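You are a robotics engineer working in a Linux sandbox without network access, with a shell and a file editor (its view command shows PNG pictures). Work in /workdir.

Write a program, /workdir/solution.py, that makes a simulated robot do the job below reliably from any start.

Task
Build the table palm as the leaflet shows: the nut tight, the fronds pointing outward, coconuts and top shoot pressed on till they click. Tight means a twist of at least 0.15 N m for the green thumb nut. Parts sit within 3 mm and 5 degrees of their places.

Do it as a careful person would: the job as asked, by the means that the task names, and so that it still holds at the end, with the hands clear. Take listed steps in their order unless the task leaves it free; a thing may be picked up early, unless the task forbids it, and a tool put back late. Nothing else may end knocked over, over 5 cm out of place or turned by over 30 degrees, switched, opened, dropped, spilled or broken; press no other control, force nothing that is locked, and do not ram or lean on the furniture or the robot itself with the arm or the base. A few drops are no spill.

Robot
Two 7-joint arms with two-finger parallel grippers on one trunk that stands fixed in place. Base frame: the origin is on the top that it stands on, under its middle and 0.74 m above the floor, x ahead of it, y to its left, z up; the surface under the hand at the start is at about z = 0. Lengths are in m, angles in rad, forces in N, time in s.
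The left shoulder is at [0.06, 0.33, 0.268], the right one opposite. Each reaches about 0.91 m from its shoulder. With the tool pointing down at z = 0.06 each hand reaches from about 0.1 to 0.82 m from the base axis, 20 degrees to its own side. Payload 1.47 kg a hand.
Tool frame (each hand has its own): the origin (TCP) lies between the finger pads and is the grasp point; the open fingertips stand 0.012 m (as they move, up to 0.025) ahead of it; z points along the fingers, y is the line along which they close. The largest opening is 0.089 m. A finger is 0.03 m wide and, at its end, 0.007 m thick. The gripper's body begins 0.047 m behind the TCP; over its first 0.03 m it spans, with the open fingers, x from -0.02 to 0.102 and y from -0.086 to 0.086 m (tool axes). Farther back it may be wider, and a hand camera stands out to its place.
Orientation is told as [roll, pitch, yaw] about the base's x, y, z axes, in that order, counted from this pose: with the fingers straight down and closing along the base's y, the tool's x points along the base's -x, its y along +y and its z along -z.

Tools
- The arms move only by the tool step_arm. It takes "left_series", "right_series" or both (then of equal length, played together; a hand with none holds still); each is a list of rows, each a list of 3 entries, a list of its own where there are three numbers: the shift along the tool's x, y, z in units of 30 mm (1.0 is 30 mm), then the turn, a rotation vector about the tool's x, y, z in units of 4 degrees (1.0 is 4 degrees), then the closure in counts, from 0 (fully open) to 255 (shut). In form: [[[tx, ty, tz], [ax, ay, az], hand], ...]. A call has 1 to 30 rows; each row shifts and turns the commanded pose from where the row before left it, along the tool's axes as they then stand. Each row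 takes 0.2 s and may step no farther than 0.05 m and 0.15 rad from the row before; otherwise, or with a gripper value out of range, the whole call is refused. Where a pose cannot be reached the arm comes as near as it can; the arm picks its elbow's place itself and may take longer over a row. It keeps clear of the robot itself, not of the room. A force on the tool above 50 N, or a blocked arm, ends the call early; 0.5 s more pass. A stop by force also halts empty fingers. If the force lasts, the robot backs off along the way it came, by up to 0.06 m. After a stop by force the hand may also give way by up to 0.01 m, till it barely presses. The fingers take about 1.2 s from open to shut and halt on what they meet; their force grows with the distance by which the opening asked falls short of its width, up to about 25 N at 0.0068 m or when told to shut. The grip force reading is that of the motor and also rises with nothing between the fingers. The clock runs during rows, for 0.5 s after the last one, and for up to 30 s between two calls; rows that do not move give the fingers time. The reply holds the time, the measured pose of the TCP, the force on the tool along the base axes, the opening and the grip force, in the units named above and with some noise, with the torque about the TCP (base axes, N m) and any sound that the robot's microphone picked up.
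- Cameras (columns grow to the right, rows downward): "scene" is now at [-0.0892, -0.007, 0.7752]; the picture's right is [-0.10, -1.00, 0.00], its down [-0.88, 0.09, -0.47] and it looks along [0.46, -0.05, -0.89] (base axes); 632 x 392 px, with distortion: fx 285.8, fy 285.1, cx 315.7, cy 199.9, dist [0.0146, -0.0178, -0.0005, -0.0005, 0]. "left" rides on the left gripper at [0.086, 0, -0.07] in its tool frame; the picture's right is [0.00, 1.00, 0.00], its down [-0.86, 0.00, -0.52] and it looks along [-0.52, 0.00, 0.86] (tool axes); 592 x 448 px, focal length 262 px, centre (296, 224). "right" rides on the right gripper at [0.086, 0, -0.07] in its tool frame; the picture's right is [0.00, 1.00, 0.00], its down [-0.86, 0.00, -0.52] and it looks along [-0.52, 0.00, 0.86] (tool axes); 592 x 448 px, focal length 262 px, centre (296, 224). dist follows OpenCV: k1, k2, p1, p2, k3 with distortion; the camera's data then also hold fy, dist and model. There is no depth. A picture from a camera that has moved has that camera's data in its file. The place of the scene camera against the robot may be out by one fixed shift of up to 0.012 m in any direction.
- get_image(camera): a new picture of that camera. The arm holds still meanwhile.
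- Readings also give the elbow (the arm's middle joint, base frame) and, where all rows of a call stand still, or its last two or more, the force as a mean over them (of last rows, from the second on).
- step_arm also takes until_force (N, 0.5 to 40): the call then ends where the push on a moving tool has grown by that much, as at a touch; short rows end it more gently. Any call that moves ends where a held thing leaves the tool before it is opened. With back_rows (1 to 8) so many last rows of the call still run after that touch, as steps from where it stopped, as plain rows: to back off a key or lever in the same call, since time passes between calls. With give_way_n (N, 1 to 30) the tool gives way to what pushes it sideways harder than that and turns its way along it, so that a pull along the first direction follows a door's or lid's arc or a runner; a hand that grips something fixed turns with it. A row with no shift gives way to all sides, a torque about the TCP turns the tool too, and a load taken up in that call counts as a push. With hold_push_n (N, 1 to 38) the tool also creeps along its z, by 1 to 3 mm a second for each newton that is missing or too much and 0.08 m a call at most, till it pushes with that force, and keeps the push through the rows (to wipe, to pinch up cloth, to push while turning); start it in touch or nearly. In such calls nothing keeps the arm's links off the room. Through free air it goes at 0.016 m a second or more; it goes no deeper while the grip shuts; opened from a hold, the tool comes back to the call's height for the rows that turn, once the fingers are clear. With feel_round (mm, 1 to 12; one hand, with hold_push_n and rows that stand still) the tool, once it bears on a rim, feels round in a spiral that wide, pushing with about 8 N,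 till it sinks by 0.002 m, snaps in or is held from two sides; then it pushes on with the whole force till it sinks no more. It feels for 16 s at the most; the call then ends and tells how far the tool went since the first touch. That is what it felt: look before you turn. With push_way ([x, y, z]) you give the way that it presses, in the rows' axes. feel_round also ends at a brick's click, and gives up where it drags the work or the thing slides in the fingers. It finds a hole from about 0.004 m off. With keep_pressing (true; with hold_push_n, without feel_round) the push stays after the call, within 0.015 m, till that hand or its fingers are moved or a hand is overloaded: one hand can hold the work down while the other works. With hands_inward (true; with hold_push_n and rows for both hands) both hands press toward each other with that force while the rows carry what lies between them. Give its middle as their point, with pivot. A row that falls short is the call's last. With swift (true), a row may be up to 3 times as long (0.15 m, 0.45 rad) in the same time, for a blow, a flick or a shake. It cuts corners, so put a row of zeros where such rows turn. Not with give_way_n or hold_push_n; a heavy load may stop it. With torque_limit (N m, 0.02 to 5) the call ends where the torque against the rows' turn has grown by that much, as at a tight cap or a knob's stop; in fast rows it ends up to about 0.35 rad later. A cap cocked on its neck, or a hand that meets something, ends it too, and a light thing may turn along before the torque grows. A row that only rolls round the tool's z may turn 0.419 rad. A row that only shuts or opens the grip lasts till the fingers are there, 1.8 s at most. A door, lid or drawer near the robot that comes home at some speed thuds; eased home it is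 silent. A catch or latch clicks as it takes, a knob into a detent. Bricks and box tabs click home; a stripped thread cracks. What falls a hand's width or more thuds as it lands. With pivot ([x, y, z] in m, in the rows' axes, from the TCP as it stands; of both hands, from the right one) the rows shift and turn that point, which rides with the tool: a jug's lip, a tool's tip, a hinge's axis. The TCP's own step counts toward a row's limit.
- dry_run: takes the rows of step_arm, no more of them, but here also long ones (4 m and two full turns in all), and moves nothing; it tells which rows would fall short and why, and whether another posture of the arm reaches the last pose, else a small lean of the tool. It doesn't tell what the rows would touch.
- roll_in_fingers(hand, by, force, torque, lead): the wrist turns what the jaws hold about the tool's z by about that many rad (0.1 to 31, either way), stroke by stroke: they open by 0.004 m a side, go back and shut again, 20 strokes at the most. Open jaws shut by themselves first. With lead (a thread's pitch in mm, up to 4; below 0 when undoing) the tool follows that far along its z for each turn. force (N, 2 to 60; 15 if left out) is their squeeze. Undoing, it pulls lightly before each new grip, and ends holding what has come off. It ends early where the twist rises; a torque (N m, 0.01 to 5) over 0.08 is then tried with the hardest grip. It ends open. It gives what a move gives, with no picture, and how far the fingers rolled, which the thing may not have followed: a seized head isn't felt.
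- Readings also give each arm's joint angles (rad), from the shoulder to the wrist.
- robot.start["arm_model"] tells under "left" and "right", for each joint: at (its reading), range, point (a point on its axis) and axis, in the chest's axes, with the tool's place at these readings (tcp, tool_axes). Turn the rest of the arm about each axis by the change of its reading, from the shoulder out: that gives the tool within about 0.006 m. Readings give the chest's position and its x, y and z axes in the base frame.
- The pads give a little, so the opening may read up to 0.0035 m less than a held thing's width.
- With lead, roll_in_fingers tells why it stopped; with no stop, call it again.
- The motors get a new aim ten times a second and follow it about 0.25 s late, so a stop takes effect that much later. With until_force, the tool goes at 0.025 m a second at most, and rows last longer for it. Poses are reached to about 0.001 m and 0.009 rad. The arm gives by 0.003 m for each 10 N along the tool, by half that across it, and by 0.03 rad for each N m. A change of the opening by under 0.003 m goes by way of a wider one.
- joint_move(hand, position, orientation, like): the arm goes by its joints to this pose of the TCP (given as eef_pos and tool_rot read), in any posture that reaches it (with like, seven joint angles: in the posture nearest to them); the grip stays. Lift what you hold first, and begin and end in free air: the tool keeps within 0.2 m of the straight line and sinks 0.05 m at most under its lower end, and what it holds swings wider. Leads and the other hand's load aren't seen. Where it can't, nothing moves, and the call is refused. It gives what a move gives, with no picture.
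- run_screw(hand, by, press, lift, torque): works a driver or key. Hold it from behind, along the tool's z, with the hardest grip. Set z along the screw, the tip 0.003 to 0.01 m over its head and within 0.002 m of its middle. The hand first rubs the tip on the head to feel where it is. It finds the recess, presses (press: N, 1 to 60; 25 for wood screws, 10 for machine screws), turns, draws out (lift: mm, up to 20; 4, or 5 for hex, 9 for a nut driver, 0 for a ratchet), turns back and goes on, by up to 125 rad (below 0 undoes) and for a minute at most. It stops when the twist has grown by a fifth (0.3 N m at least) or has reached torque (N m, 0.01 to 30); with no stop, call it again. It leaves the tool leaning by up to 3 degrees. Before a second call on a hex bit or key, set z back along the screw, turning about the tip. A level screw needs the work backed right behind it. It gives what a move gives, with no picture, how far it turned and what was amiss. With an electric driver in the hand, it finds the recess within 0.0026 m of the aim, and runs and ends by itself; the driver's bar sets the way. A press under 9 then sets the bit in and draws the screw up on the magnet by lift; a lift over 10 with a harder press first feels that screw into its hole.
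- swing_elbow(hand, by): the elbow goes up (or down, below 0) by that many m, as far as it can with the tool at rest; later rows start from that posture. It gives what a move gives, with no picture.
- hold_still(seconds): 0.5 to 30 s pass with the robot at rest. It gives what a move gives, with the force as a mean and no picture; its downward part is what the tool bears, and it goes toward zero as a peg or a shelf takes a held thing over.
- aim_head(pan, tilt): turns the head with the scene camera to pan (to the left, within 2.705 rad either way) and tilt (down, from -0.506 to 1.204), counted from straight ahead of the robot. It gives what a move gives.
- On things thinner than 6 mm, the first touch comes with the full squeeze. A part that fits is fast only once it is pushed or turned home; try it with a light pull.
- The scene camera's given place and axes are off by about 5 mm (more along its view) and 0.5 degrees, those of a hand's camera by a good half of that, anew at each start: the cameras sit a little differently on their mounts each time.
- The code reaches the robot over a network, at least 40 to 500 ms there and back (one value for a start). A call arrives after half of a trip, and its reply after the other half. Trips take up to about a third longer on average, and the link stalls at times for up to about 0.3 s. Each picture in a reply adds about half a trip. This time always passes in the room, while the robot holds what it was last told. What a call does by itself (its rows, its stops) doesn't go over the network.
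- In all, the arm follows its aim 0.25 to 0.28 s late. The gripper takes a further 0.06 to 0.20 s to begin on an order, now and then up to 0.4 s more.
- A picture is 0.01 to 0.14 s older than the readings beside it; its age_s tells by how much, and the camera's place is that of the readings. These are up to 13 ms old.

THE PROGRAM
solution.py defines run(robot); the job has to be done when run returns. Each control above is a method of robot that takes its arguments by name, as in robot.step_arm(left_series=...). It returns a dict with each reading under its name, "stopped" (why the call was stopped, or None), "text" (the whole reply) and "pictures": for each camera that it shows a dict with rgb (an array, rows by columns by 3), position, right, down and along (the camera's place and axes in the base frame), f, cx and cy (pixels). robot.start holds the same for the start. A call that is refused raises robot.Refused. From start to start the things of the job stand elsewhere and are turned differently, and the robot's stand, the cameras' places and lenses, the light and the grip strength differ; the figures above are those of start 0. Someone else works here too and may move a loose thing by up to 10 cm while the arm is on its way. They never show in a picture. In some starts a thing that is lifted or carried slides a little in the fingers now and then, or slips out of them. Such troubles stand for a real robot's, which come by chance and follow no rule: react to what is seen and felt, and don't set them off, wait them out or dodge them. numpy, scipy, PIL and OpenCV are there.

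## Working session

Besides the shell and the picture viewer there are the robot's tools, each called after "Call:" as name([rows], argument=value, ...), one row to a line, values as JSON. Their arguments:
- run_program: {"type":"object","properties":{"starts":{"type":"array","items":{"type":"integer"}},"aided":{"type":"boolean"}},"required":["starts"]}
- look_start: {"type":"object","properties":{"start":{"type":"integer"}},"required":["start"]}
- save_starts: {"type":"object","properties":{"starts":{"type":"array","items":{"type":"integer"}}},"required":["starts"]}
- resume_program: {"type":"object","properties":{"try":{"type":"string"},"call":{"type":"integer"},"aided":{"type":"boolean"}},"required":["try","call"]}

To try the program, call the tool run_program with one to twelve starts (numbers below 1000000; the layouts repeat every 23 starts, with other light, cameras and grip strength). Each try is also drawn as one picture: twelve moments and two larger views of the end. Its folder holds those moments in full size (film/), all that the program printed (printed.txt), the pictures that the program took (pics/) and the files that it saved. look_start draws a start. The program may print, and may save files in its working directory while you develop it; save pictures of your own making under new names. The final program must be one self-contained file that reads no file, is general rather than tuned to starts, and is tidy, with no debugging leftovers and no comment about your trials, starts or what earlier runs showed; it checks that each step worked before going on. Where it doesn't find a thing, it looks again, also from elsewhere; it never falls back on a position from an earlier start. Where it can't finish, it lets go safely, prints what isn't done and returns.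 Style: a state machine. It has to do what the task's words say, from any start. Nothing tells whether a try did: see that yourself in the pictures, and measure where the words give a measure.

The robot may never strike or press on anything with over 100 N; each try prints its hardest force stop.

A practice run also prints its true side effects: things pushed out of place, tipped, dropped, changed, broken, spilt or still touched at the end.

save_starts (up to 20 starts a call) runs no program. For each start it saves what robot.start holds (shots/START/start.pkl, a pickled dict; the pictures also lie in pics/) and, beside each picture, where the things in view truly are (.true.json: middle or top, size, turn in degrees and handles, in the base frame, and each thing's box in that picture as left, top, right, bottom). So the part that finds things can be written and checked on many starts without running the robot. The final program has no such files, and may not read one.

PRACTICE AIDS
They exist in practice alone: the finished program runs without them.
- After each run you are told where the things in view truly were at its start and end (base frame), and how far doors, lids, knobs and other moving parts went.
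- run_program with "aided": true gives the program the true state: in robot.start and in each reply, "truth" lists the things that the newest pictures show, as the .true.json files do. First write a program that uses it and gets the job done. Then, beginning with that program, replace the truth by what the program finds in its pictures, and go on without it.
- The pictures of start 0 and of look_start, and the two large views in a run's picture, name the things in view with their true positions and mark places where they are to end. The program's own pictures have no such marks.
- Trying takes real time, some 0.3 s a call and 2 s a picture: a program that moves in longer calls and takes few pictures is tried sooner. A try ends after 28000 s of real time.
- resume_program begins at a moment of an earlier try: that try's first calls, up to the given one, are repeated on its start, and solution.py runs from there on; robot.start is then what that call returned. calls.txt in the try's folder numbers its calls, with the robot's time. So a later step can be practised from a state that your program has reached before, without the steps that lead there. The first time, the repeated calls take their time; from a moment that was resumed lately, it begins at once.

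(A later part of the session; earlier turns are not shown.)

```bash
cd /workdir/dev/src && cat e_fit.py f_parts.py g_terrain.py
```

```text
# ---------------------------------------------------------------- fitting shapes to pictures

@dataclass(eq=False)
class Shape:
    """A thing made of convex solids, with the rims of its holes (marks) and its white dots (spots).

    It looks the same after a turn of `period` about its z (0: after any); `rests` are the sides it can lie on."""
    name: str
    solids: list
    hue: tuple = (0, 0)
    marks: list = field(default_factory=list)
    spots: np.ndarray = field(default_factory=lambda: np.zeros((0, 3)))
    period: float = 0.0
    rests: list = field(default_factory=list)

    @cached_property
    def corners(self):
        return np.vstack(self.solids)

    @cached_property
    def middle(self):
        return (self.corners.min(0) + self.corners.max(0)) / 2

    @cached_property
    def radius(self):
        return norm(self.corners - self.middle).max()

    @cached_property
    def faces(self):
        return [np.unique(ConvexHull(solid).equations.round(7), axis=0) for solid in self.solids]

    def resting(self, down):
        """The pose in which it lies on the table with `down` downward and its middle over the origin."""
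        pose = frame(axes=Rotation.align_vectors([(0, 0, -1)], [down])[0].as_matrix())
        return shift(*-carry(pose, self.middle)[:2], -carry(pose, self.corners)[:, 2].min()) @ pose

    @cached_property
    def lies(self):
        """For each of its rests, the poses that look different, a few degrees apart."""
        poses = []
        for down in self.rests:
            period = self.period if abs(down[2]) == 1 and not any(down[:2]) else 360 * DEG
            step = min(0.0032 / self.radius + 3 * DEG, 20 * DEG)
            yaws = np.linspace(0, period, int(period / step) + 1, endpoint=False)
            poses.append([turn(z=yaw) @ self.resting(down) for yaw in yaws])
        return poses

    def likeness(self, hues):
        """How much each of these hues is like the thing's own, from 0 to 1."""
        own = np.array(self.hue, np.float32)
        strength = norm(own)
        along, across = hues @ own / strength, hues @ np.float32([own[1], -own[0]]) / strength
        askew = across / (0.07 + 0.22 * np.maximum(along, 0.5 * strength))
        return np.exp(-0.5 * askew ** 2) * np.interp((along + 0.08) / strength, [0.35, 0.65, 2.0, 3.0], [0, 1, 1, 0])

    def hides(self, points, eye):
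        """Which points (in the shape's frame) the shape itself hides from the eye."""
        hidden = np.zeros(len(points), bool)
        for faces in self.faces:
            closing = (points - eye) @ faces[:, :3].T
            share = -(faces[:, :3] @ eye + faces[:, 3] + 0.3 * MM) / np.where(closing == 0, 1e-12, closing)
            enter = np.where(closing <= 0, share, -np.inf).max(1)
            leave = np.where(closing > 0, share, np.inf).min(1)
            hidden |= (enter < leave) & (enter < 1) & (leave > 0)
        return hidden

    def outline(self, view, pose, spacing=1.5, marks=True):
        """Points along the silhouette and the visible marks, with their outward normals in the picture."""
        loops = [solid[cv2.convexHull(view.project(carry(pose, solid)).astype(np.float32), returnPoints=False)[:, 0]]
                 for solid in self.solids]
        outer = sum(map(len, loops))
        loops += self.marks if marks else []
        starts, ends = np.vstack(loops), np.vstack([np.roll(loop, -1, 0) for loop in loops])
        sides = view.project(carry(pose, ends)) - view.project(carry(pose, starts))
        lengths = np.minimum(norm(sides), 600)
        travelled = np.arange(spacing / 2, lengths.sum() - 1e-6, spacing)
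        side = np.searchsorted(np.cumsum(lengths), travelled)
        share = 1 - (np.cumsum(lengths)[side] - travelled) / lengths[side]
        points = starts[side] + (ends - starts)[side] * share[:, None]
        normals = unit(sides[side] @ [[0, -1], [1, 0]])
        is_outer = side < outer
        keep = np.ones(len(points), bool)
        if len(self.solids) > 1 and len(points):
            covered = np.zeros(view.rgb.shape[:2], np.uint8)
            for solid in self.solids:
                view.paint(covered, carry(pose, solid), 255)
            keep = ~is_outer | (sample(covered, view.project(carry(pose, points)) + 1.6 * normals) < 150)
        if not is_outer.all():
            keep[~is_outer] = ~self.hides(points[~is_outer], carry(inverse(pose), view.eye))
        return points[keep], normals[keep], is_outer[keep]

    def seen_spots(self, view, pose):
        if not len(self.spots):
            return self.spots
        spots = self.spots[~self.hides(self.spots, carry(inverse(pose), view.eye))]
        return spots[view.shows(view.project(carry(pose, spots)))]


def shifted(view, pixels, reach):
    """Flat indices of these pixels under every shift of up to `reach`."""
    width, height = view.size
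    columns, rows = np.rint(pixels).astype(int).T[..., None] + np.arange(-reach, reach + 1)
    return np.clip(rows, 0, height - 1)[:, :, None] * width + np.clip(columns, 0, width - 1)[:, None, :]


def edge_evidence(view, likeness, pixels, normals, reach):
    """For each shift of an outline by up to `reach` pixels: how well it lies on edges with the right colour inside."""
    direction = np.rint(heading(normals) / (np.pi / 8)).astype(int) % 8
    edges = view.edges.ravel()[shifted(view, pixels, reach) + direction[:, None, None] * view.size.prod()]
    inside = 255 if likeness is None else likeness.ravel()[shifted(view, pixels - 1.2 * normals, reach)]
    return (edges.astype(np.uint16) * inside).sum(0, dtype=np.int32) / 255 ** 2 / max(len(pixels), 1)


def evidence(shape, pose, view, reach, count=90):
    """How well the picture bears a pose out (0 to about 1), for each shift by up to `reach` pixels."""
    size = shape.radius * view.focal / max(view.local(carry(pose, shape.middle))[2], 0.03)
    points, normals, outer = shape.outline(view, pose, max(1.5, 6 * size / count))
    pixels = view.project(carry(pose, points))
    if not (outer & view.shows(pixels)).sum() > 0.25 * outer.sum():
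        return np.zeros((2 * reach + 1,) * 2)
    outer, inner = outer & view.shows(pixels), ~outer & view.shows(pixels)
    total = edge_evidence(view, view.likeness(shape), pixels[outer], normals[outer], reach)
    if inner.sum() > 3:
        total *= 0.85 + 0.4 * edge_evidence(view, None, pixels[inner], normals[inner], reach)
    spots = shape.seen_spots(view, pose)
    if len(spots):
        brightness = view.sparkle.ravel()[shifted(view, view.project(carry(pose, spots)), reach)]
        total *= 0.9 + 0.4 * np.clip(brightness / 5, 0, 1).mean(0)
    return total


def nearest_edges(view, pixels, normals, reach):
    """How far along each normal the likeliest edge lies, and how strong it is."""
    steps = np.arange(-reach - 0.75, reach + 0.76, 0.25)
    profiles = sample(view.colour, pixels[:, None] + normals[:, None] * steps[:, None])
    slopes, steps = norm(profiles[:, 4:] - profiles[:, :-4]), steps[2:-2]
    peaks = (slopes[:, 1:-1] >= slopes[:, 2:]) & (slopes[:, 1:-1] >= slopes[:, :-2])
    merit = peaks * np.sqrt(slopes[:, 1:-1]) * np.exp(-0.5 * (steps[1:-1] / reach) ** 2)
    best = merit.argmax(1) + 1
    before, here, after = (slopes[np.arange(len(pixels)), best + k] for k in (-1, 0, 1))
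    offsets = steps[best] + 0.25 * np.clip((after - before) / (2 * (2 * here - before - after) + 1e-6), -1, 1)
    return offsets, here * (merit.max(1) > 0)


def matches(shape, pose, view, reach, free=None):
    """Points of the shape, the pixels that they belong at, the directions in which these hold, and weights."""
    free = view.free if free is None else free
    points, normals, _ = shape.outline(view, pose)
    found = [(np.zeros((0, 3)), np.zeros((0, 2)), np.zeros((0, 2)), np.zeros(0))]
    if len(points):
        pixels = view.project(carry(pose, points))
        offsets, strength = nearest_edges(view, pixels, normals, reach)
        pixels = pixels + normals * offsets[:, None]
        found.append((points, pixels, normals, np.clip((strength - 2) / 10, 0, 1) * (sample(free, pixels) > 0)))
    spots = shape.seen_spots(view, pose)
    if len(spots) and len(view.white_spots):
        distances = norm(view.project(carry(pose, spots))[:, None] - view.white_spots)
        pixels, weights = view.white_spots[distances.argmin(1)], 3.0 * (distances.min(1) < reach + 0.5)
        found += [(spots, pixels, np.tile(axis, (len(spots), 1)), weights) for axis in np.eye(2)]
    return [np.concatenate(column) for column in zip(*found)]


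def misfit(view, pose, match):
    points, pixels, normals, weights = match
    return np.sum((view.project(carry(pose, points)) - pixels) * normals, axis=1) * weights


def solve(residuals, start, spread, scale):
    """Robust least squares for changes whose likely sizes are `spread`, going on from `start`."""
    values = np.array(start, float)
    for _ in range(3):
        errors = residuals(values)
        slopes = np.column_stack([(residuals(values + step) - errors) / 1e-5 for step in 1e-5 * np.eye(len(values))])
        slopes = slopes * spread
        weighted = slopes.T / (1 + (errors / scale) ** 2) / (4 * scale) ** 2
        normal = weighted @ slopes + np.eye(len(values))
        values -= spread * np.linalg.solve(normal, weighted @ errors + values / spread)
    return values


def refine(shape, pose, views, spread, reaches=(5, 3, 2, 1.5), pivot=None, axes=np.eye(3)):
    """The pose near the given one that fits the pictures best; `spread` is its leeway (shift, turn) along `axes`."""
    pivot = shift(*(shape.middle if pivot is None else pivot))
    start, back = pose @ pivot, inverse(pivot)
    change, spread = np.zeros(6), np.asarray(spread, float)

    def changed(values):
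        return nudged(start, np.r_[axes @ values[:3], axes @ values[3:]]) @ back

    for reach in reaches:
        found = [matches(shape, changed(change), view, reach) for view in views]

        def residuals(values):
            trial = changed(values)
            return np.concatenate([misfit(view, trial, match) for view, match in zip(views, found)])

        change = solve(residuals, change, spread, reach / 5)
    return changed(change)

# ---------------------------------------------------------------- the parts (sizes in mm, z up as built in)

UPRIGHT, UPSIDE_DOWN, ON_SIDE, IN_RACK = (0, 0, -1), (0, 0, 1), (1, 0, 0), (0.02, 0, -1)
SOCKETS, SLOTS = circle(26 * MM, 8 * MM, 3), circle(30.8 * MM, 14 * MM, 6)


def turned(*profile, corners=24):
    return lathe(*profile, corners=corners) * MM


def hole(radius, z, centre=(0, 0)):
    return circle(radius * MM, z * MM, 16, centre)


def sixfold(points):
    return [carry(turn(z=k * 60 * DEG), np.array(points) * MM) for k in range(6)]


def ring_shape(name, half_width, dot_radius, colour):
    corner = half_width / np.cos(15 * DEG)
    body = carry(turn(z=15 * DEG), turned((corner, 7.2), (corner, 15.6), corners=12))
    foot = turned((half_width - 4.5, 0), (half_width - 4.5, 7.2))
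    dots = carry(turn(z=15 * DEG), circle(dot_radius, 15.9, 12) * MM)
    return Shape(name, [body, foot], colour, [hole(4.3, 15.7)], dots, 30 * DEG, [UPRIGHT, UPSIDE_DOWN, ON_SIDE])


def frond_shape():
    tab, block = grid((-5.7, 5.7), (-1.7, 1.7), (0, 12.2)), grid((-7.9, 7.9), (-2.8, 2.8), (12.2, 33.2))
    stalk = np.vstack([grid((x,), (-1.5, 1.5), (z - 1.5, z + 1.5)) for x, z in ((7.9, 32.4), (18, 39.2))])
    cuts = [np.array([(x, 0, z + 1.3), (x, width, z - droop), (x, -width, z - droop)]) for x, z, width, droop in (
        (18, 39.4, 1.5, 1), (34, 44.8, 12.3, 2.8), (53, 46.5, 15.7, 4.6), (72, 41.5, 12.8, 3.7), (89, 31.5, 5.1, 2.1),
        (101.5, 21.3, 1, 0))]
    solids = [tab, block, stalk] + [np.vstack(pair) for pair in zip(cuts, cuts[1:])]
    beads = np.array([(33.8, 0, 48.1), (53.2, 0, 49.5), (72.6, 0, 44.4), (89.6, 0, 34.6)])
    rests = [(0.2, 0, -0.98), IN_RACK, (-0.09, 0.37, 0.93), (-0.09, -0.37, 0.93), (0.1, 0.91, -0.39),
             (0.1, -0.91, -0.39)]
    return Shape("frond", [solid * MM for solid in solids], (-0.75, -0.56), [], beads * MM, 360 * DEG, rests)


RINGS = [ring_shape("large ring", 25.1, 21.5, (0.34, -0.24)),
         ring_shape("medium ring", 21.1, 17.5, (0.47, -0.58)),
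         ring_shape("small ring", 17.4, 13.5, (0.2, -0.67))]
BASE = Shape("base", [turned((62.3, 0), (62.3, 12), corners=36), turned((60, 12), (25, 23)),
                      turned((4, 23), (4, 186), (3.2, 187), corners=12)], (0.08, -0.22), rests=[UPRIGHT])
COLLAR = Shape("collar", [turned((34.8, 0), (34.8, 8), corners=36), turned((10.8, 8), (10.8, 30))], (0.28, -0.2),
               [hole(4.5, 30)] + [hole(4.0, 8, socket[:2]) for socket in SOCKETS],
               period=120 * DEG, rests=[UPRIGHT, UPSIDE_DOWN, (0.675, 0, 0.737)])
CROWN = Shape("crown", [turned((42.4, 0), (42.4, 14), corners=36), turned((14, 14), (14, 26))], (-0.75, -0.56),
              [hole(4.5, 26)] + sixfold(grid((23.4, 38.2), (-3.5, 3.5), (14,))[[0, 1, 3, 2]]),
              period=60 * DEG, rests=[UPRIGHT, UPSIDE_DOWN, (0.39, 0, 0.92)])
NUT = Shape("nut", [turned((8.6, 0), (8.6, 6.5)), turned((12.6, 6.5), (12.6, 19), (11.6, 20))], (-0.68, -0.51),
            [hole(4.4, 20)], rests=[UPRIGHT, UPSIDE_DOWN, ON_SIDE])
COCONUT = Shape("coconut", [turned((2.9, 0), (2.9, 6.5), corners=12),
                            turned((4.5, 6.5), (10, 10.9), (10.2, 20.5), (6.3, 25), (1, 28.2))], (0.3, -0.33),
                rests=[UPRIGHT, (0.84, 0, -0.54), ON_SIDE, (0.75, 0, 0.66)])
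SHOOT = Shape("top shoot", [turned((3.5, 0), (3.5, 6.5), corners=12), turned((6.8, 6.5), (6.8, 22), (3, 25))]
              + sixfold([(0, 0, 22), (4.9, 0, 30), (7.7, 0, 30), (6.4, 2.4, 30), (6.4, -2.4, 30), (10.8, 0, 44.6)]),
              (-0.4, -0.98), period=60 * DEG, rests=[UPRIGHT, (0.86, 0.5, -0.07)])
FROND = frond_shape()
KIT = {BASE: 1, RINGS[0]: 2, RINGS[1]: 2, RINGS[2]: 2, COLLAR: 1, COCONUT: 3, CROWN: 1, NUT: 1, FROND: 6, SHOOT: 1}
ROD_TOP = 0.187

# ---------------------------------------------------------------- what stands on the table

CELL = 4 * MM
MAP_CORNER = np.array([-0.4, -1.15])
MAP_CELLS = (400, 575)


def cells(points):
    index = np.floor((points[..., :2] - MAP_CORNER) / CELL).astype(int)
    return np.clip(index[..., 0], 0, MAP_CELLS[0] - 1), np.clip(index[..., 1], 0, MAP_CELLS[1] - 1)


def mark_footprint(mask, points, value=1):
    outline = cv2.convexHull((((points[:, :2] - MAP_CORNER) / CELL - 0.5)[:, ::-1] * 16).astype(np.int32))
    return cv2.fillConvexPoly(mask, outline, float(value), shift=4)


def footprint(points, margin=0.0):
    """The map's cells under a convex solid."""
    return widened(mark_footprint(np.zeros(MAP_CELLS, np.uint8), points), margin) > 0


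def widened(heights, margin):
    size = 2 * int(round(margin / CELL)) + 1
    return cv2.dilate(heights, cv2.getStructuringElement(cv2.MORPH_ELLIPSE, (size, size)))


class Scan:
    """What three pictures, taken side by side, show of the things' surfaces."""

    def __init__(self, views):
        self.views, self.view = views, views[0]
        self.points = surface_points(views)
        columns, rows = np.rint(self.view.project(self.points)).astype(int).T
        self.colours = self.view.colour[rows, columns]
        self.level = np.median(np.r_[0, self.points[np.abs(self.points[:, 2]) < 0.008, 2]])
        self.heights = np.full(self.view.rgb.shape[:2], -1, np.float32)
        self.heights[rows, columns] = self.points[:, 2]

    def verdict(self, points):
        """+1 for points that this scan sees too, -1 for points that it sees through."""
        pixels = np.rint(self.view.project(points))
        near = sample(cv2.dilate(self.heights, np.ones((7, 7))) + 1, pixels) - 1
        here = sample(self.heights + 1, pixels) - 1
        tolerance = 0.008 + 0.1 * points[:, 2]
        return 1 * (np.abs(near - points[:, 2]) < tolerance) - 1 * ((here > -0.5) & (near < points[:, 2] - tolerance))

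    def heights_apart_from(self, parts, others):
        """The height over each cell (NaN: not seen), without the parts and without what the other scans see through."""
        masks = np.zeros((2,) + self.heights.shape, np.uint8)
        for part in parts:
            for corners in part.solids:
                if self.view.local(corners)[:, 2].min() > 0.02:
                    self.view.paint(masks[int(corners[:, 2].max() > 0.07)], corners, 1)
        low, tall = (sample(widened(mask, 9 * CELL), self.view.project(self.points)) > 0 for mask in masks)
        points = self.points[(self.points[:, 2] > -0.015) & ~tall & ~(low & (self.points[:, 2] < 0.08))]
        raised = points[:, 2] > 0.012
        if raised.any():
            raised[raised] = sum(other.verdict(points[raised]) for other in others) < 0
        points = points[~raised]
        heights = np.full(MAP_CELLS, -1, np.float32)
        np.maximum.at(heights, cells(points), np.maximum(points[:, 2] - self.level, 0))
        heights = np.minimum(heights, ndimage.rank_filter(heights, -3, 3))
        return np.where(heights < 0, np.nan, heights)


def tall_things(heights, unseen):
    """Things that stand high, their gaps filled. They may slope down on any side where no ground was seen."""
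    tall = np.where(heights > 0.06, heights, 0)
    patches, _ = ndimage.label(widened(np.uint8(tall > 0), 5 * CELL))
    sizes = np.bincount(patches[tall > 0], minlength=patches.max() + 1)
    tall[sizes[patches] < 14] = 0
    slope = np.where(sizes[patches] > 150, tall, 0)
    distance, nearest = ndimage.distance_transform_edt(tall == 0, return_indices=True)
    nearby = np.minimum(tall[tuple(nearest)] + 1.7 * CELL * np.float32(distance), tall.max())
    for patch in np.nonzero(sizes > 150)[0]:
        outline = footprint(MAP_CORNER + (np.argwhere((patches == patch) & (tall > 0)) + 0.5) * CELL)
        tall = np.where(outline & (tall == 0), nearby, tall)
    for _ in range(20):
        slope = np.maximum(slope, widened(slope, 2 * CELL) - 3.5 * CELL)
    ground = ndimage.uniform_filter(np.float32(~unseen & (heights < 0.011)), 5) > 0.4
    return np.where(unseen & (widened(np.uint8(ground), 5 * CELL) == 0), np.maximum(slope, tall), tall)


def low_things(heights, unseen, hidden):
    """Things that lie low. The scans show them too wide, so they are trimmed, except toward what is hidden."""
    heights = np.where(unseen, -widened(-widened(heights, 4 * CELL), 4 * CELL), heights)
    heights = np.where(hidden, 0.06, cv2.medianBlur(np.minimum(heights, 0.06), 5))
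    heights = -widened(-heights, 2 * CELL)
    patches, _ = ndimage.label((heights > 0.009) & ~hidden)
    return heights * (patches > 0) * (np.bincount(patches.ravel())[patches] > 25)


class Relief:
    """Heights over the table, for keeping clear of things."""

    def __init__(self, heights, columns):
        self.heights, self.columns, self.cache = heights, columns, {}

    def clearance(self, points, margin, with_columns=True):
        """How far the lowest of each set of points stays above whatever lies within `margin` of it."""
        key = margin, with_columns
        if key not in self.cache:
            self.cache[key] = widened(np.maximum(self.heights, self.columns * with_columns), margin)
        return (points[..., 2] - self.cache[key][cells(points)]).min(-1)

    def hand_clearance(self, poses, gap):
        fingers, body = hand_points(round(gap, 3))
        return np.minimum(self.clearance(carry(poses, fingers), CELL),
                          self.clearance(carry(poses, body), 2 * CELL) - 0.005)

    def arm_clearance(self, arm, joints):
        poses, _, pivots = arm.chain(joints)
        share = np.linspace(0, 1, 8)[:, None, None]
        links = [(pivots[:, 3], pivots[:, 5]), (pivots[:, 5], poses[:, :3, 3] - 0.26 * poses[:, :3, 2])]
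        points = np.concatenate([start + share * (end - start) for start, end in links]).swapaxes(0, 1)
        return self.clearance(points, 0.056, with_columns=False) - 0.056

    def open_sight(self, eyes, target, radius):
        """Whether nothing stands between each eye and a thing of this radius."""
        way = eyes - target
        steps = np.arange(radius + 0.012, 0.3, CELL)[:, None, None]
        points = target + np.minimum(steps, norm(way)[:, None]) * unit(way)
        return self.clearance(points.swapaxes(0, 1), 2 * CELL) > 0


def skin(solids, spacing):
    """Points on and in convex solids, at most about `spacing` apart."""
    points = []
    for solid in solids:
        for corners in solid[ConvexHull(solid).simplices]:
            count = int(np.ceil(norm(corners - np.roll(corners, 1, 0)).max() / spacing))
            shares = np.array([(a, b, count - a - b) for a in range(count + 1) for b in range(count + 1 - a)]) / count
            points.append(shares @ corners)
    points = np.vstack(solids + points)
    return points[np.unique(np.rint(points / spacing), axis=0, return_index=True)[1]]


@lru_cache(maxsize=None)
def hand_points(gap):
    solids = hand_solids(gap)
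    return (np.vstack([solids[0], solids[2], skin([solids[0], solids[2]], 0.006)]),
            skin([solids[1], solids[3], *solids[4:]], 0.016))
```

```bash
cd /workdir/dev/src && cat h_table.py i_find.py k_hold.py l_palm.py
```

```text
@dataclass(eq=False)
class Part:
    """Its state is "loose", "held", "built" or, if it has turned out to be something else, "stranger"."""
    shape: Shape
    pose: np.ndarray
    state: str = "loose"
    score: float = 0.0
    confirmed: bool = False
    failures: list = field(default_factory=list)

    @property
    def middle(self):
        return carry(self.pose, self.shape.middle)

    @property
    def solids(self):
        return [carry(self.pose, solid) for solid in self.shape.solids]

    @property
    def footprint(self):
        mask = np.zeros(MAP_CELLS, np.uint8)
        for solid in self.solids:
            mark_footprint(mask, solid)
        return mask > 0


TRUNK_PLATE = grid((-0.12, 0.076), (-0.03, 0.03), (0.075, 0.115))


class Table:
    """All that is known of the things on the table, and how the arms get about among them."""

    def __init__(self, arms):
        self.arms, self.parts = arms, []
        self.clutter = np.zeros(MAP_CELLS, np.float32)
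        self.top = np.zeros(MAP_CELLS, bool)
        self.feet = np.zeros(MAP_CELLS, np.float32)
        for arm in arms:
            self.feet[footprint(circle(0.064, 0, centre=arm.shoulder))] = 0.015
            self.feet[footprint(circle(0.05, 0, centre=arm.shoulder))] = 0.33
        self.feet[footprint(circle(0.052, 0))] = 0.075
        self.feet[footprint(grid((-0.1, 0.02), (-0.02, 0.02), (0,)))] = 0.8
        self.columns = np.maximum(self.feet, footprint(TRUNK_PLATE) * np.float32(TRUNK_PLATE[:, 2].max()))

    def other(self, arm):
        return self.arms[arm is self.arms[0]]

    def those(self, state, shape=None):
        return [part for part in self.parts if part.state == state and shape in (None, part.shape)]

    def lacking(self):
        """How many parts of each shape are not known to be anywhere."""
        known = [part.shape for part in self.parts if part.state != "stranger"]
        return {shape: count - known.count(shape) for shape, count in KIT.items() if known.count(shape) < count}

    def map_clutter(self, scans):
        """Maps what the scans show besides the known parts and the robot."""
        layers = np.array([scan.heights_apart_from(self.parts, [other for other in scans if other is not scan])
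                           for scan in scans])
        seen = np.isfinite(layers).any(0) & (widened(self.columns, 0.016) == 0)
        highest, usual = np.zeros((2,) + MAP_CELLS, np.float32)
        highest[seen], usual[seen] = np.nanmax(layers[:, seen], 0), np.nanmedian(layers[:, seen], 0)
        hidden = widened(np.uint8(sum((part.footprint for part in self.parts), np.zeros(MAP_CELLS)) > 0), 0.012) > 0
        self.clutter = np.maximum(tall_things(highest, ~seen), low_things(usual, ~seen, hidden)) * ~hidden
        if self.parts:
            self.top |= footprint(np.array([part.middle for part in self.parts]), 0.04)

    def admit(self, part):
        """Adds a part that may so far have been mapped as clutter."""
        self.parts.append(part)
        self.clutter[(widened(np.uint8(part.footprint), 0.012) > 0) & (self.clutter < 0.061)] = 0

    def relief(self, *left_out):
        tops = [(solid[:, 2].max(), solid) for part in self.parts if part not in left_out and part.state != "held"
                for solid in part.solids]
        heights = np.zeros(MAP_CELLS, np.float32)
        for top, corners in sorted(tops, key=first):
            mark_footprint(heights, corners, top)
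        return Relief(np.maximum(heights, self.clutter), self.columns)

    def judge(self, arm, poses, gap, relief):
        """A cost for each tool pose: infinite where it is out of reach or touches something."""
        costs = np.full(len(poses), np.inf)
        clearance = relief.hand_clearance(poses, gap)
        clear = np.nonzero(clearance > 0.5 * MM)[0]
        if len(clear):
            joints, room = arm.postures(poses[clear])
            strain = 4 * np.maximum(0.45 - room, 0) + 3 * np.maximum(0.3 - np.abs(joints[:, 5]), 0)
            strain += 0.1 * np.abs(joints[:, 6]) + 0.3 * np.maximum(np.abs(joints[:, 4]) - 0.8, 0)
            costs[clear] = np.where((room > 0.03) & (relief.arm_clearance(arm, joints) > 0), strain, np.inf)
        return costs

    def route(self, arm, goal, relief, load=None):
        """Poses that lead up, over everything and straight down to goal, or None. `load`: held points, tool frame."""
        points = np.vstack(hand_points(round(arm.gap, 2)) + (() if load is None else (load,)))
        start, end = arm.polar(arm.aim, arm.joints[6]), arm.polar(goal, arm.postures(goal[None])[0][0, 6])
        ways = [[end]]
        for radius in (0.42, 0.3):
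            ways.append([np.r_[radius, start[1:4], 0, 0], np.r_[radius, end[1:4], 0, 0], end])
        for way in ways:
            poses = np.array([arm.aim] + arm.sweep([start] + way))
            line = poses[:, 2, 3].copy()
            needed = line - relief.clearance(carry(poses, points), 0.016) + 0.016
            for _ in range(3):
                needed = ndimage.maximum_filter1d(needed, 3)
                floor = np.maximum(needed, line if load is None else min(line[0], line[-1]))
                poses[:, 2, 3] = np.minimum(np.maximum.accumulate(floor), np.maximum.accumulate(floor[::-1])[::-1])
                joints, room = arm.postures(poses)
                lacking = np.maximum(-relief.arm_clearance(arm, joints), 0)
                if lacking.max() < 2 * MM:
                    break
                needed = np.where(lacking > 0, poses[:, 2, 3] + lacking + 5 * MM, needed)
            if lacking.max() < 2 * MM and poses[:, 2, 3].max() < 0.55:
                path = [arm.aim]
                for pose in [*poses, goal]:
                    if norm(difference(pose, path[-1])) > 1e-4:
                        path += straight(path[-1], pose, 0.045 if load is None else 0.035, 0.14)
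                if len(path) == 1 or arm.reaches(path[1:]):
                    return path[1:] or path
        return None

    def vantage_points(self, arm, target, radius, distance, tilts, relief):
        """Tool poses from which the arm's camera sees a thing, and their costs."""
        sight = (LENS @ arm.mount)[:3] @ np.array([[0, 0], [-0.22, 0], [0.975, 0], [0, 1]])
        options = list(itertools.product(np.arange(0, 360, 24) * DEG, np.array(tilts) * DEG,
                                         np.array([1, 1.25, 1.6, 2.1]) * distance))
        poses = np.array([tool_pose(target, yaw, tilt) @ shift(*-(sight @ (far, 1))) for yaw, tilt, far in options])
        costs = self.judge(arm, poses, arm.gap, relief) + [2.5 * (far / distance - 1) for _, _, far in options]
        eyes = carry(poses, LENS[:3, 3])
        costs[~relief.open_sight(eyes, target, radius) | (relief.hand_clearance(poses, arm.gap) < 0.015)] = np.inf
        return poses, costs

    def views_of(self, arm, target, radius, distance, apart, tilts=(-25, -5, 20, 42)):
        """Yields pictures of a place, each from another side."""
        relief = self.relief()
        poses, costs = self.vantage_points(arm, target, radius, distance, tilts, relief)
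        sights = carry(poses, LENS[:3, 3]) - target
        twists = np.array([arm.polar(pose)[3] for pose in poses])
        while np.isfinite(costs).any():
            best = np.argmin(costs + 0.35 * np.abs(twists - arm.polar(arm.aim, arm.joints[6])[3]))
            path = self.route(arm, poses[best], relief)
            costs[best] = np.inf
            if path is not None:
                arm.play(path, settle=2)
                costs += 6 * np.maximum(1 - angle_between(sights, sights[best]) / apart, 0)
                yield arm.look()

    def scans_of(self, arm, place):
        """Yields scans of the table round a place, each from another side."""
        for view in self.views_of(arm, np.r_[place[:2], 0.02], 0.03, 0.3, 45 * DEG, (10, 25, 45)):
            station, views = arm.aim, [view]
            inward = turn(z=heading(arm.shoulder - station[:3, 3]))
            for step in ((0, 0.05, 0), (0.05, 0, 0)):
                paths = (self.route(arm, shift(*carry(inward, step) * sign) @ station, self.relief()) for sign in (1, -1))
                path = next(filter(None, paths), None)
                if path:
                    arm.play(path, settle=2)
                    views.append(arm.look())
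            if len(views) == 3:
                yield Scan(views)


SURVEYS = [[(0.28, -50, 10), (0.28, 10, 10), (0.28, 70, 10), (0.54, 45, 22), (0.54, 3, 22), (0.54, -38, 22)],
           [(0.25, -25, 0), (0.25, 40, 0), (0.25, 105, 0), (0.58, 75, 32), (0.58, 25, 32), (0.58, -18, 32)],
           [(0.4, -45, 20), (0.4, 25, 20), (0.4, 95, 20), (0.66, 55, 42), (0.66, 12, 42), (0.66, -30, 42)]]
SURVEY_HEIGHT = 0.38


def survey(arms, stations):
    """Both hands pass over the table, side by side, and scan it from each station (radius, bearing, tilt)."""
    scans = []
    for arm in arms:
        arm.closure = 255
    mirrored = [station for _, ring in itertools.groupby(stations, lambda station: station[0])
                for station in list(ring)[::-1]]
    for pair in zip(stations, mirrored):
        views = {arm: [] for arm in arms}
        for offset in ((0, 0), (0, 0.06), (0.06, 0)):
            paths = {}
            for arm, (radius, bearing, tilt) in zip(arms, pair):
                bearing = arm.outward * bearing * DEG
                station = arm.from_polar(radius, bearing, SURVEY_HEIGHT, tilt=tilt * DEG)
                paths[arm] = arm.arc(shift(*turn(z=bearing)[:2, :2] @ offset) @ station)
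            play_together(paths, settle=2)
            for arm in arms:
                views[arm].append(arm.look())
        scans += [Scan(trio) for trio in views.values() if norm(trio[0].eye - trio[2].eye) > 0.04]
    return scans


def parking_pose(arm):
    return arm.from_polar(0.4, arm.outward * 70 * DEG, 0.4)


# ---------------------------------------------------------------- finding the parts

LIKELY, SURE = 0.25, 0.58
LYING = np.array([0.004, 0.004, 0.0012, 0.012, 0.012, 0.15])
ON_TABLE = np.array([0.003, 0.003, 1e-6, 1e-6, 1e-6, 0.1])
PROPPED = np.array([0.005, 0.005, 0.004, 0.2, 0.2, 0.15])


def leeway(shape):
    return PROPPED if shape is FROND else LYING


def merit(shape, pose, views):
    """How well the better of these pictures bear a pose out; the others may have something in the way."""
    maps = [evidence(shape, pose, view.coarse(pose[:3, 3]), 4) for view in views]
    scores = sorted((scores[3:6, 3:6].max() - 0.7 * np.quantile(scores, 0.3) for scores in maps), reverse=True)
    return float(np.mean(scores[:max(2, (2 * len(scores) + 2) // 3)]))


def best_shift(shape, pose, view, radius):
    """The pose shifted level, by up to about `radius`, to where a picture bears it out best; and how well."""
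    middle = carry(pose, shape.middle)
    view = view.coarse(middle)
    reach = int(np.clip(radius * view.focal / norm(view.eye - middle), 3, 40))
    scores = evidence(shape, pose, view, reach, 60)
    offset = np.array(np.unravel_index(scores.argmax(), scores.shape)[::-1]) - reach
    return scores.max(), shift(*view.on_level(view.project(middle) + offset, middle[2]) - middle) @ pose


def search(shape, place, views, radius, rests=slice(None)):
    """The best pose within `radius` of a place on the table, and its merit. The first picture guides the search."""
    guesses = []
    for lies in shape.lies[rests]:
        guesses += sorted((best_shift(shape, shift(*place[:2]) @ lie, views[0], radius) for lie in lies), key=first)[-2:]
    least = max(0.28, 0.8 * max(map(first, guesses), default=0))
    coarse = [view.coarse((*place[:2], 0)) for view in views]
    poses = [refine(shape, pose, coarse, leeway(shape), (3, 2, 1.5))
             for score, pose in sorted(guesses, key=first)[-5:] if score > least]
    return max([(merit(shape, pose, views), pose) for pose in poses], key=first, default=(0.0, None))


def sighted_near(part, views):
    """The merit and pose of a part near where it is thought to be, on the table or not."""
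    pose = refine(part.shape, part.pose, views, PROPPED)
    lying = search(part.shape, part.middle, views, 0.015)
    return max(lying, (merit(part.shape, pose, views) - 0.05, pose), key=first)


def likely_places(shape, scans):
    """Places where the scans saw something low of the shape's colour, the clearest first."""
    seen = np.zeros(MAP_CELLS, np.float32)
    for scan in scans:
        low = (scan.points[:, 2] > scan.level + 0.007) & (scan.points[:, 2] < 0.06)
        own = np.zeros(MAP_CELLS, np.float32)
        np.maximum.at(own, cells(scan.points[low]), shape.likeness(hue(scan.colours[low])))
        seen += own
    width = 0.009 if shape in (FROND, BASE) else max(0.4 * shape.radius, 0.006)
    seen = np.sqrt(seen)
    if shape is BASE:
        distance = np.hypot(*np.mgrid[-18:19, -18:19]) * CELL
        rim, inside = np.abs(distance - 0.062) < 0.006, distance < 0.046
        seen = cv2.filter2D(seen, -1, rim / rim.sum() - inside / inside.sum())
    seen = cv2.GaussianBlur(seen, (0, 0), 1 if shape is BASE else width / CELL)
    peaks = np.argwhere((seen == widened(seen, 2 * width)) & (seen > 0.16))
    return [MAP_CORNER + (peak + 0.5) * CELL for peak in sorted(peaks, key=lambda peak: -seen[tuple(peak)])]


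def clearest_views(views, place, radius, relief, count=5):
    """The pictures that show all of a place, near and with nothing in the way."""
    target = np.r_[place[:2], 0.015]
    views = [view for view in views if view.local(target)[2] > 0.05
             and view.shows(view.project(circle(radius, 0.015, 8, place))).all()]
    if not views:
        return []
    eyes = np.array([view.eye for view in views])
    costs = norm(eyes - target) + 0.1 * angle_between(eyes - target, (0, 0, 1))
    costs += 1.0 * ~relief.open_sight(eyes, target + (0, 0, 0.02), radius)
    chosen = []
    while len(chosen) < count and costs.min() < 1.0:
        best = costs.argmin()
        chosen.append(views[best])
        costs += 0.1 * (norm(eyes - eyes[best]) < 0.1)
        costs[best] = np.inf
    return chosen


def overlap(one, other):
    """Whether two parts would take up the same room."""
    if norm(one.middle[:2] - other.middle[:2]) > one.shape.radius + other.shape.radius:
        return False
    masks = one.footprint, other.footprint
    return (masks[0] & masks[1]).sum() > 0.4 * min(mask.sum() for mask in masks)


def hemmed_in(part, relief):
    """How much of the table round a part is covered: what looks like a part on or in another thing is none."""
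    own = np.uint8(part.footprint)
    round_it = widened(own, 0.02) > widened(own, 0.008)
    return np.mean(np.maximum(relief.heights, relief.columns)[round_it] > 0.009)


def find_parts(scans, wanted, known, relief):
    """Parts in these scans besides the known ones: as many of each shape as `wanted`, and two runners-up."""
    views, fits, found = [view for scan in scans for view in scan.views], [], []
    for rests in (slice(1), slice(1, None)):
        for shape in wanted:
            for place in likely_places(shape, scans)[:12 if shape is BASE else 200]:
                sure = [part for part in found if part.score > SURE]
                if sum(part.shape is shape for part in sure) == wanted[shape] and rests.start:
                    break
                if any(norm(part.middle[:2] - place) < part.shape.radius and part.footprint[cells(place)]
                       for part in known + sure):
                    continue
                clearest = clearest_views(views, place, min(shape.radius, 0.065), relief)
                radius = {BASE: 0.012, FROND: 0.026}.get(shape, 0.01 + 0.55 * shape.radius)
                score, pose = search(shape, place, clearest, radius, rests) if clearest else (0, None)
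                if score > LIKELY:
                    fits.append(Part(shape, grounded(shape, pose), score=score))
                    fits[-1].score -= 0.3 * max(hemmed_in(fits[-1], relief) - 0.15, 0)
                    found = best_of(fits, wanted, known)
    find_parts.fits = fits  #D
    return found + best_of(fits, dict.fromkeys(wanted, 2), known + found)


def grounded(shape, pose):
    """The pose, set on the table if it is nearly there."""
    lowest = carry(pose, shape.corners)[:, 2].min()
    return shift(z=-lowest) @ pose if lowest < 2 * MM else pose


def best_of(fits, wanted, known):
    """The best fits that leave each other room, no more of a shape than wanted."""
    chosen = []
    for part in sorted(fits, key=lambda fit: -fit.score):
        lacking = wanted.get(part.shape, 0) - sum(other.shape is part.shape for other in chosen)
        if lacking > 0 and not any(overlap(part, other) for other in known + chosen):
            chosen.append(part)
    return chosen


def settled(shape, pose, views):
    """The pose as the full pictures give it. A part that lies as it would on the bare table is laid exactly so."""
    pose = refine(shape, pose, views, np.maximum(leeway(shape), [0, 0, 0.003, 0.05, 0.05, 0]), (3, 2, 1.5))
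    if (shape is not FROND and abs(pose[2, 2]) > np.cos(6 * DEG)
            and abs(carry(pose, shape.corners)[:, 2].min()) < 3.5 * MM):
        lie = shape.resting(UPRIGHT if pose[2, 2] > 0 else UPSIDE_DOWN)
        pose = shift(*carry(pose, shape.middle)[:2]) @ turn(z=heading(pose[:, 0]) - heading(lie[:, 0])) @ lie
        pose = refine(shape, pose, views, ON_TABLE, (2, 1.5))
    return pose


# ---------------------------------------------------------------- a part in the fingers, a part in its seat

IN_FINGERS = (0.003, 0.0007, 0.003, 0.02, 0.1, 0.02)
MISREAD_AT_MOST = np.array([0, 0, 4.5 * MM, 5 * DEG, 5 * DEG, 5 * DEG])
SLIDES = [np.array([x * MM, 0, z * MM, 0, tilt * DEG, 0]) for x, z, tilt in grid((-4, 0, 4), (-6, 0, 6), (-12, 0, 12))]
IN_SEAT = (0.002, 0.002, 0.003, 0.03, 0.03, 0.1)
PRESENT = 0.15


def watch_hold(shape, hold, view):
    """Brings a hold up to date from a picture of the part in the fingers.

    One picture tells little of distance and tilt, so these are read against the first picture of the hold."""
    known = view.tool @ inverse(hold.pose) @ shift(*hold.centre)
    sight, across = unit(known[:3, 3] - view.eye), view.tool[:3, 1]
    axes = np.c_[np.cross(across, sight), across, sight]
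    to_base = np.kron(np.eye(2), axes)

    def moved(change):
        return nudged(known, to_base @ change) @ shift(*-hold.centre)

    def fitted(change):
        pose = refine(shape, moved(change), [view], IN_FINGERS, pivot=hold.centre, axes=axes)
        return merit(shape, pose, [view]), difference(pose @ shift(*hold.centre), known) @ to_base

    misread = np.zeros(6) if hold.misread is None else hold.misread
    unmoved = merit(shape, moved(misread), [view])
    score, change = fitted(misread)
    if score < max(0.7 * hold.merit, 0.3):
        best = max((fitted(misread + slide) for slide in SLIDES), key=first)
        score, change = best if best[0] > score + 0.1 else (score, change)
    dev_show("hand %.2f/%.2f" % (score, unmoved), [view], Part(shape, moved(change)))  #D
    change = (change - misread) * (score > PRESENT)
    log("in hand %.2f/%.2f/%.2f" % (score, unmoved, hold.merit), (change * np.repeat([1000, 1 / DEG], 3)).round(1))  #D
    if hold.misread is None:
        hold.misread, hold.merit = change * (np.abs(change) < MISREAD_AT_MOST), score
        change = change - hold.misread
    elif score < unmoved + 0.04 or (abs(change[0]) < 0.8 * MM and abs(change[4]) < 2 * DEG):
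        change = np.clip(change, -0.8 * MM, 0.8 * MM) * (1, 1, 0, 0, 0, 0)
    hold.pose = inverse(moved(change)) @ view.tool


def sighting(part, views):
    """The pose in which the pictures show a part that should be in its seat, or None if they don't show it."""
    pose = refine(part.shape, part.pose, views, IN_SEAT, (8, 5, 3, 2, 1.5))
    score = merit(part.shape, pose, views)
    log("sighting %s %.2f" % (part.shape.name, score), (difference(pose @ shift(*part.shape.middle), part.pose @ shift(*part.shape.middle)) * np.repeat([1000, 1 / DEG], 3)).round(1))  #D
    dev_show("seat %.2f" % score, views, Part(part.shape, pose))  #D
    return pose if score > PRESENT else None


def in_place(part, pose):
    """Whether a sighted pose agrees with the part's seat."""
    if pose is None:
        return False
    askew = spin(inverse(part.pose) @ pose) * (1, 1, part.shape is FROND)
    return norm(carry(pose, part.shape.middle) - part.middle) < 3.5 * MM and norm(askew) < 5 * DEG


# ---------------------------------------------------------------- the palm

BASE_TOP = 23.8 * MM
STACKED = {**dict.fromkeys(RINGS, 16 * MM), COLLAR: 30 * MM, CROWN: 26 * MM, NUT: 20 * MM}
PLUGGED = {COCONUT: 6.5 * MM, FROND: 12.2 * MM, SHOOT: 6.5 * MM}
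CLICKING = (COCONUT, SHOOT)
LEAD, TIGHT = 1.25 * MM, 0.15


def shape_due(table):
    return next((shape for shape, count in KIT.items() if len(table.those("built", shape)) < count), None)


def free_seats(table, shape):
    """The poses in which a part of this shape can be built in next."""
    spins = [turn(z=angle * DEG) for angle in range(0, 360, 15)]
    if shape is COCONUT:
        mouths = [table.those("built", COLLAR)[0].pose @ shift(*socket) @ spun for socket in SOCKETS for spun in spins]
    elif shape is FROND:
        mouths = [table.those("built", CROWN)[0].pose @ shift(*slot) @ turn(z=heading(slot)) for slot in SLOTS]
    else:
        height = BASE_TOP + sum(STACKED.get(part.shape, 0) for part in table.those("built"))
        mouths = [shift(*table.those("built", BASE)[0].pose[:2, 3], height) @ spun for spun in spins]
    seats = [mouth @ shift(z=-PLUGGED.get(shape, 0)) for mouth in mouths]
    return [seat for seat in seats if all(norm(seat[:3, 3] - part.pose[:3, 3]) > 0.01 for part in table.those("built", shape))]


def entry_height(shape, seat):
    """How far over its seat a part first meets the palm."""
    return PLUGGED.get(shape, ROD_TOP - seat[2, 3])


def covered_by(table, seat):
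    """The loose parts that no hand could take any more with a frond in this seat."""
    frond = Part(FROND, seat, "built")
    near = [part for part in table.those("loose")
            if norm(part.middle[:2] - frond.middle[:2]) < 0.2 and Planner(table, part).can_take()]
    table.parts.append(frond)
    covered = {part for part in near if not Planner(table, part).can_take()}
    table.parts.remove(frond)
    return covered


def pressing_pose(table, part):
    """An arm and the pose in which its shut fingertips rest on top of a part."""
    top = carry(part.pose, (0, 0, part.shape.corners[:, 2].max()))
    poses = np.array([tool_pose(top, yaw * DEG, tilt * DEG) @ shift(z=-fingertip(SHUT))
                      for yaw in range(0, 360, 15) for tilt in (0, -10, 10)])
    built = table.those("built")
    points, relief = points_of([other for other in built if other is not part]), table.relief(*built)
    awkward = [0.8 * (5 - hand_distance(shift(z=-4 * MM) @ pose, SHUT, points) / MM) + 60 * (1 + pose[2, 2]) for pose in poses]
    options = [(cost, arm, pose) for arm in table.arms
               for cost, pose in zip(table.judge(arm, poses, SHUT, relief) + awkward, poses) if np.isfinite(cost)]
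    if not options:
        raise Setback("no way to press it")
    return min(options, key=first)[1:]


def twist_range(table, arm):
    """How far either way the hand can twist about the upright line that it stands on."""
    place = arm.polar(arm.aim, arm.joints[6])
    twists = np.linspace(-2.9, 2.9, 59)
    poses = np.array([arm.from_polar(*place[:3], twist) for twist in twists])
    stretches, _ = ndimage.label(np.isfinite(table.judge(arm, poses, 0.035, table.relief(*table.those("built")))))
    nearest = np.argmin(np.abs(twists - place[3]) + 10 * (stretches == 0))
    return twists[stretches == stretches[nearest]][[0, -1]]
```

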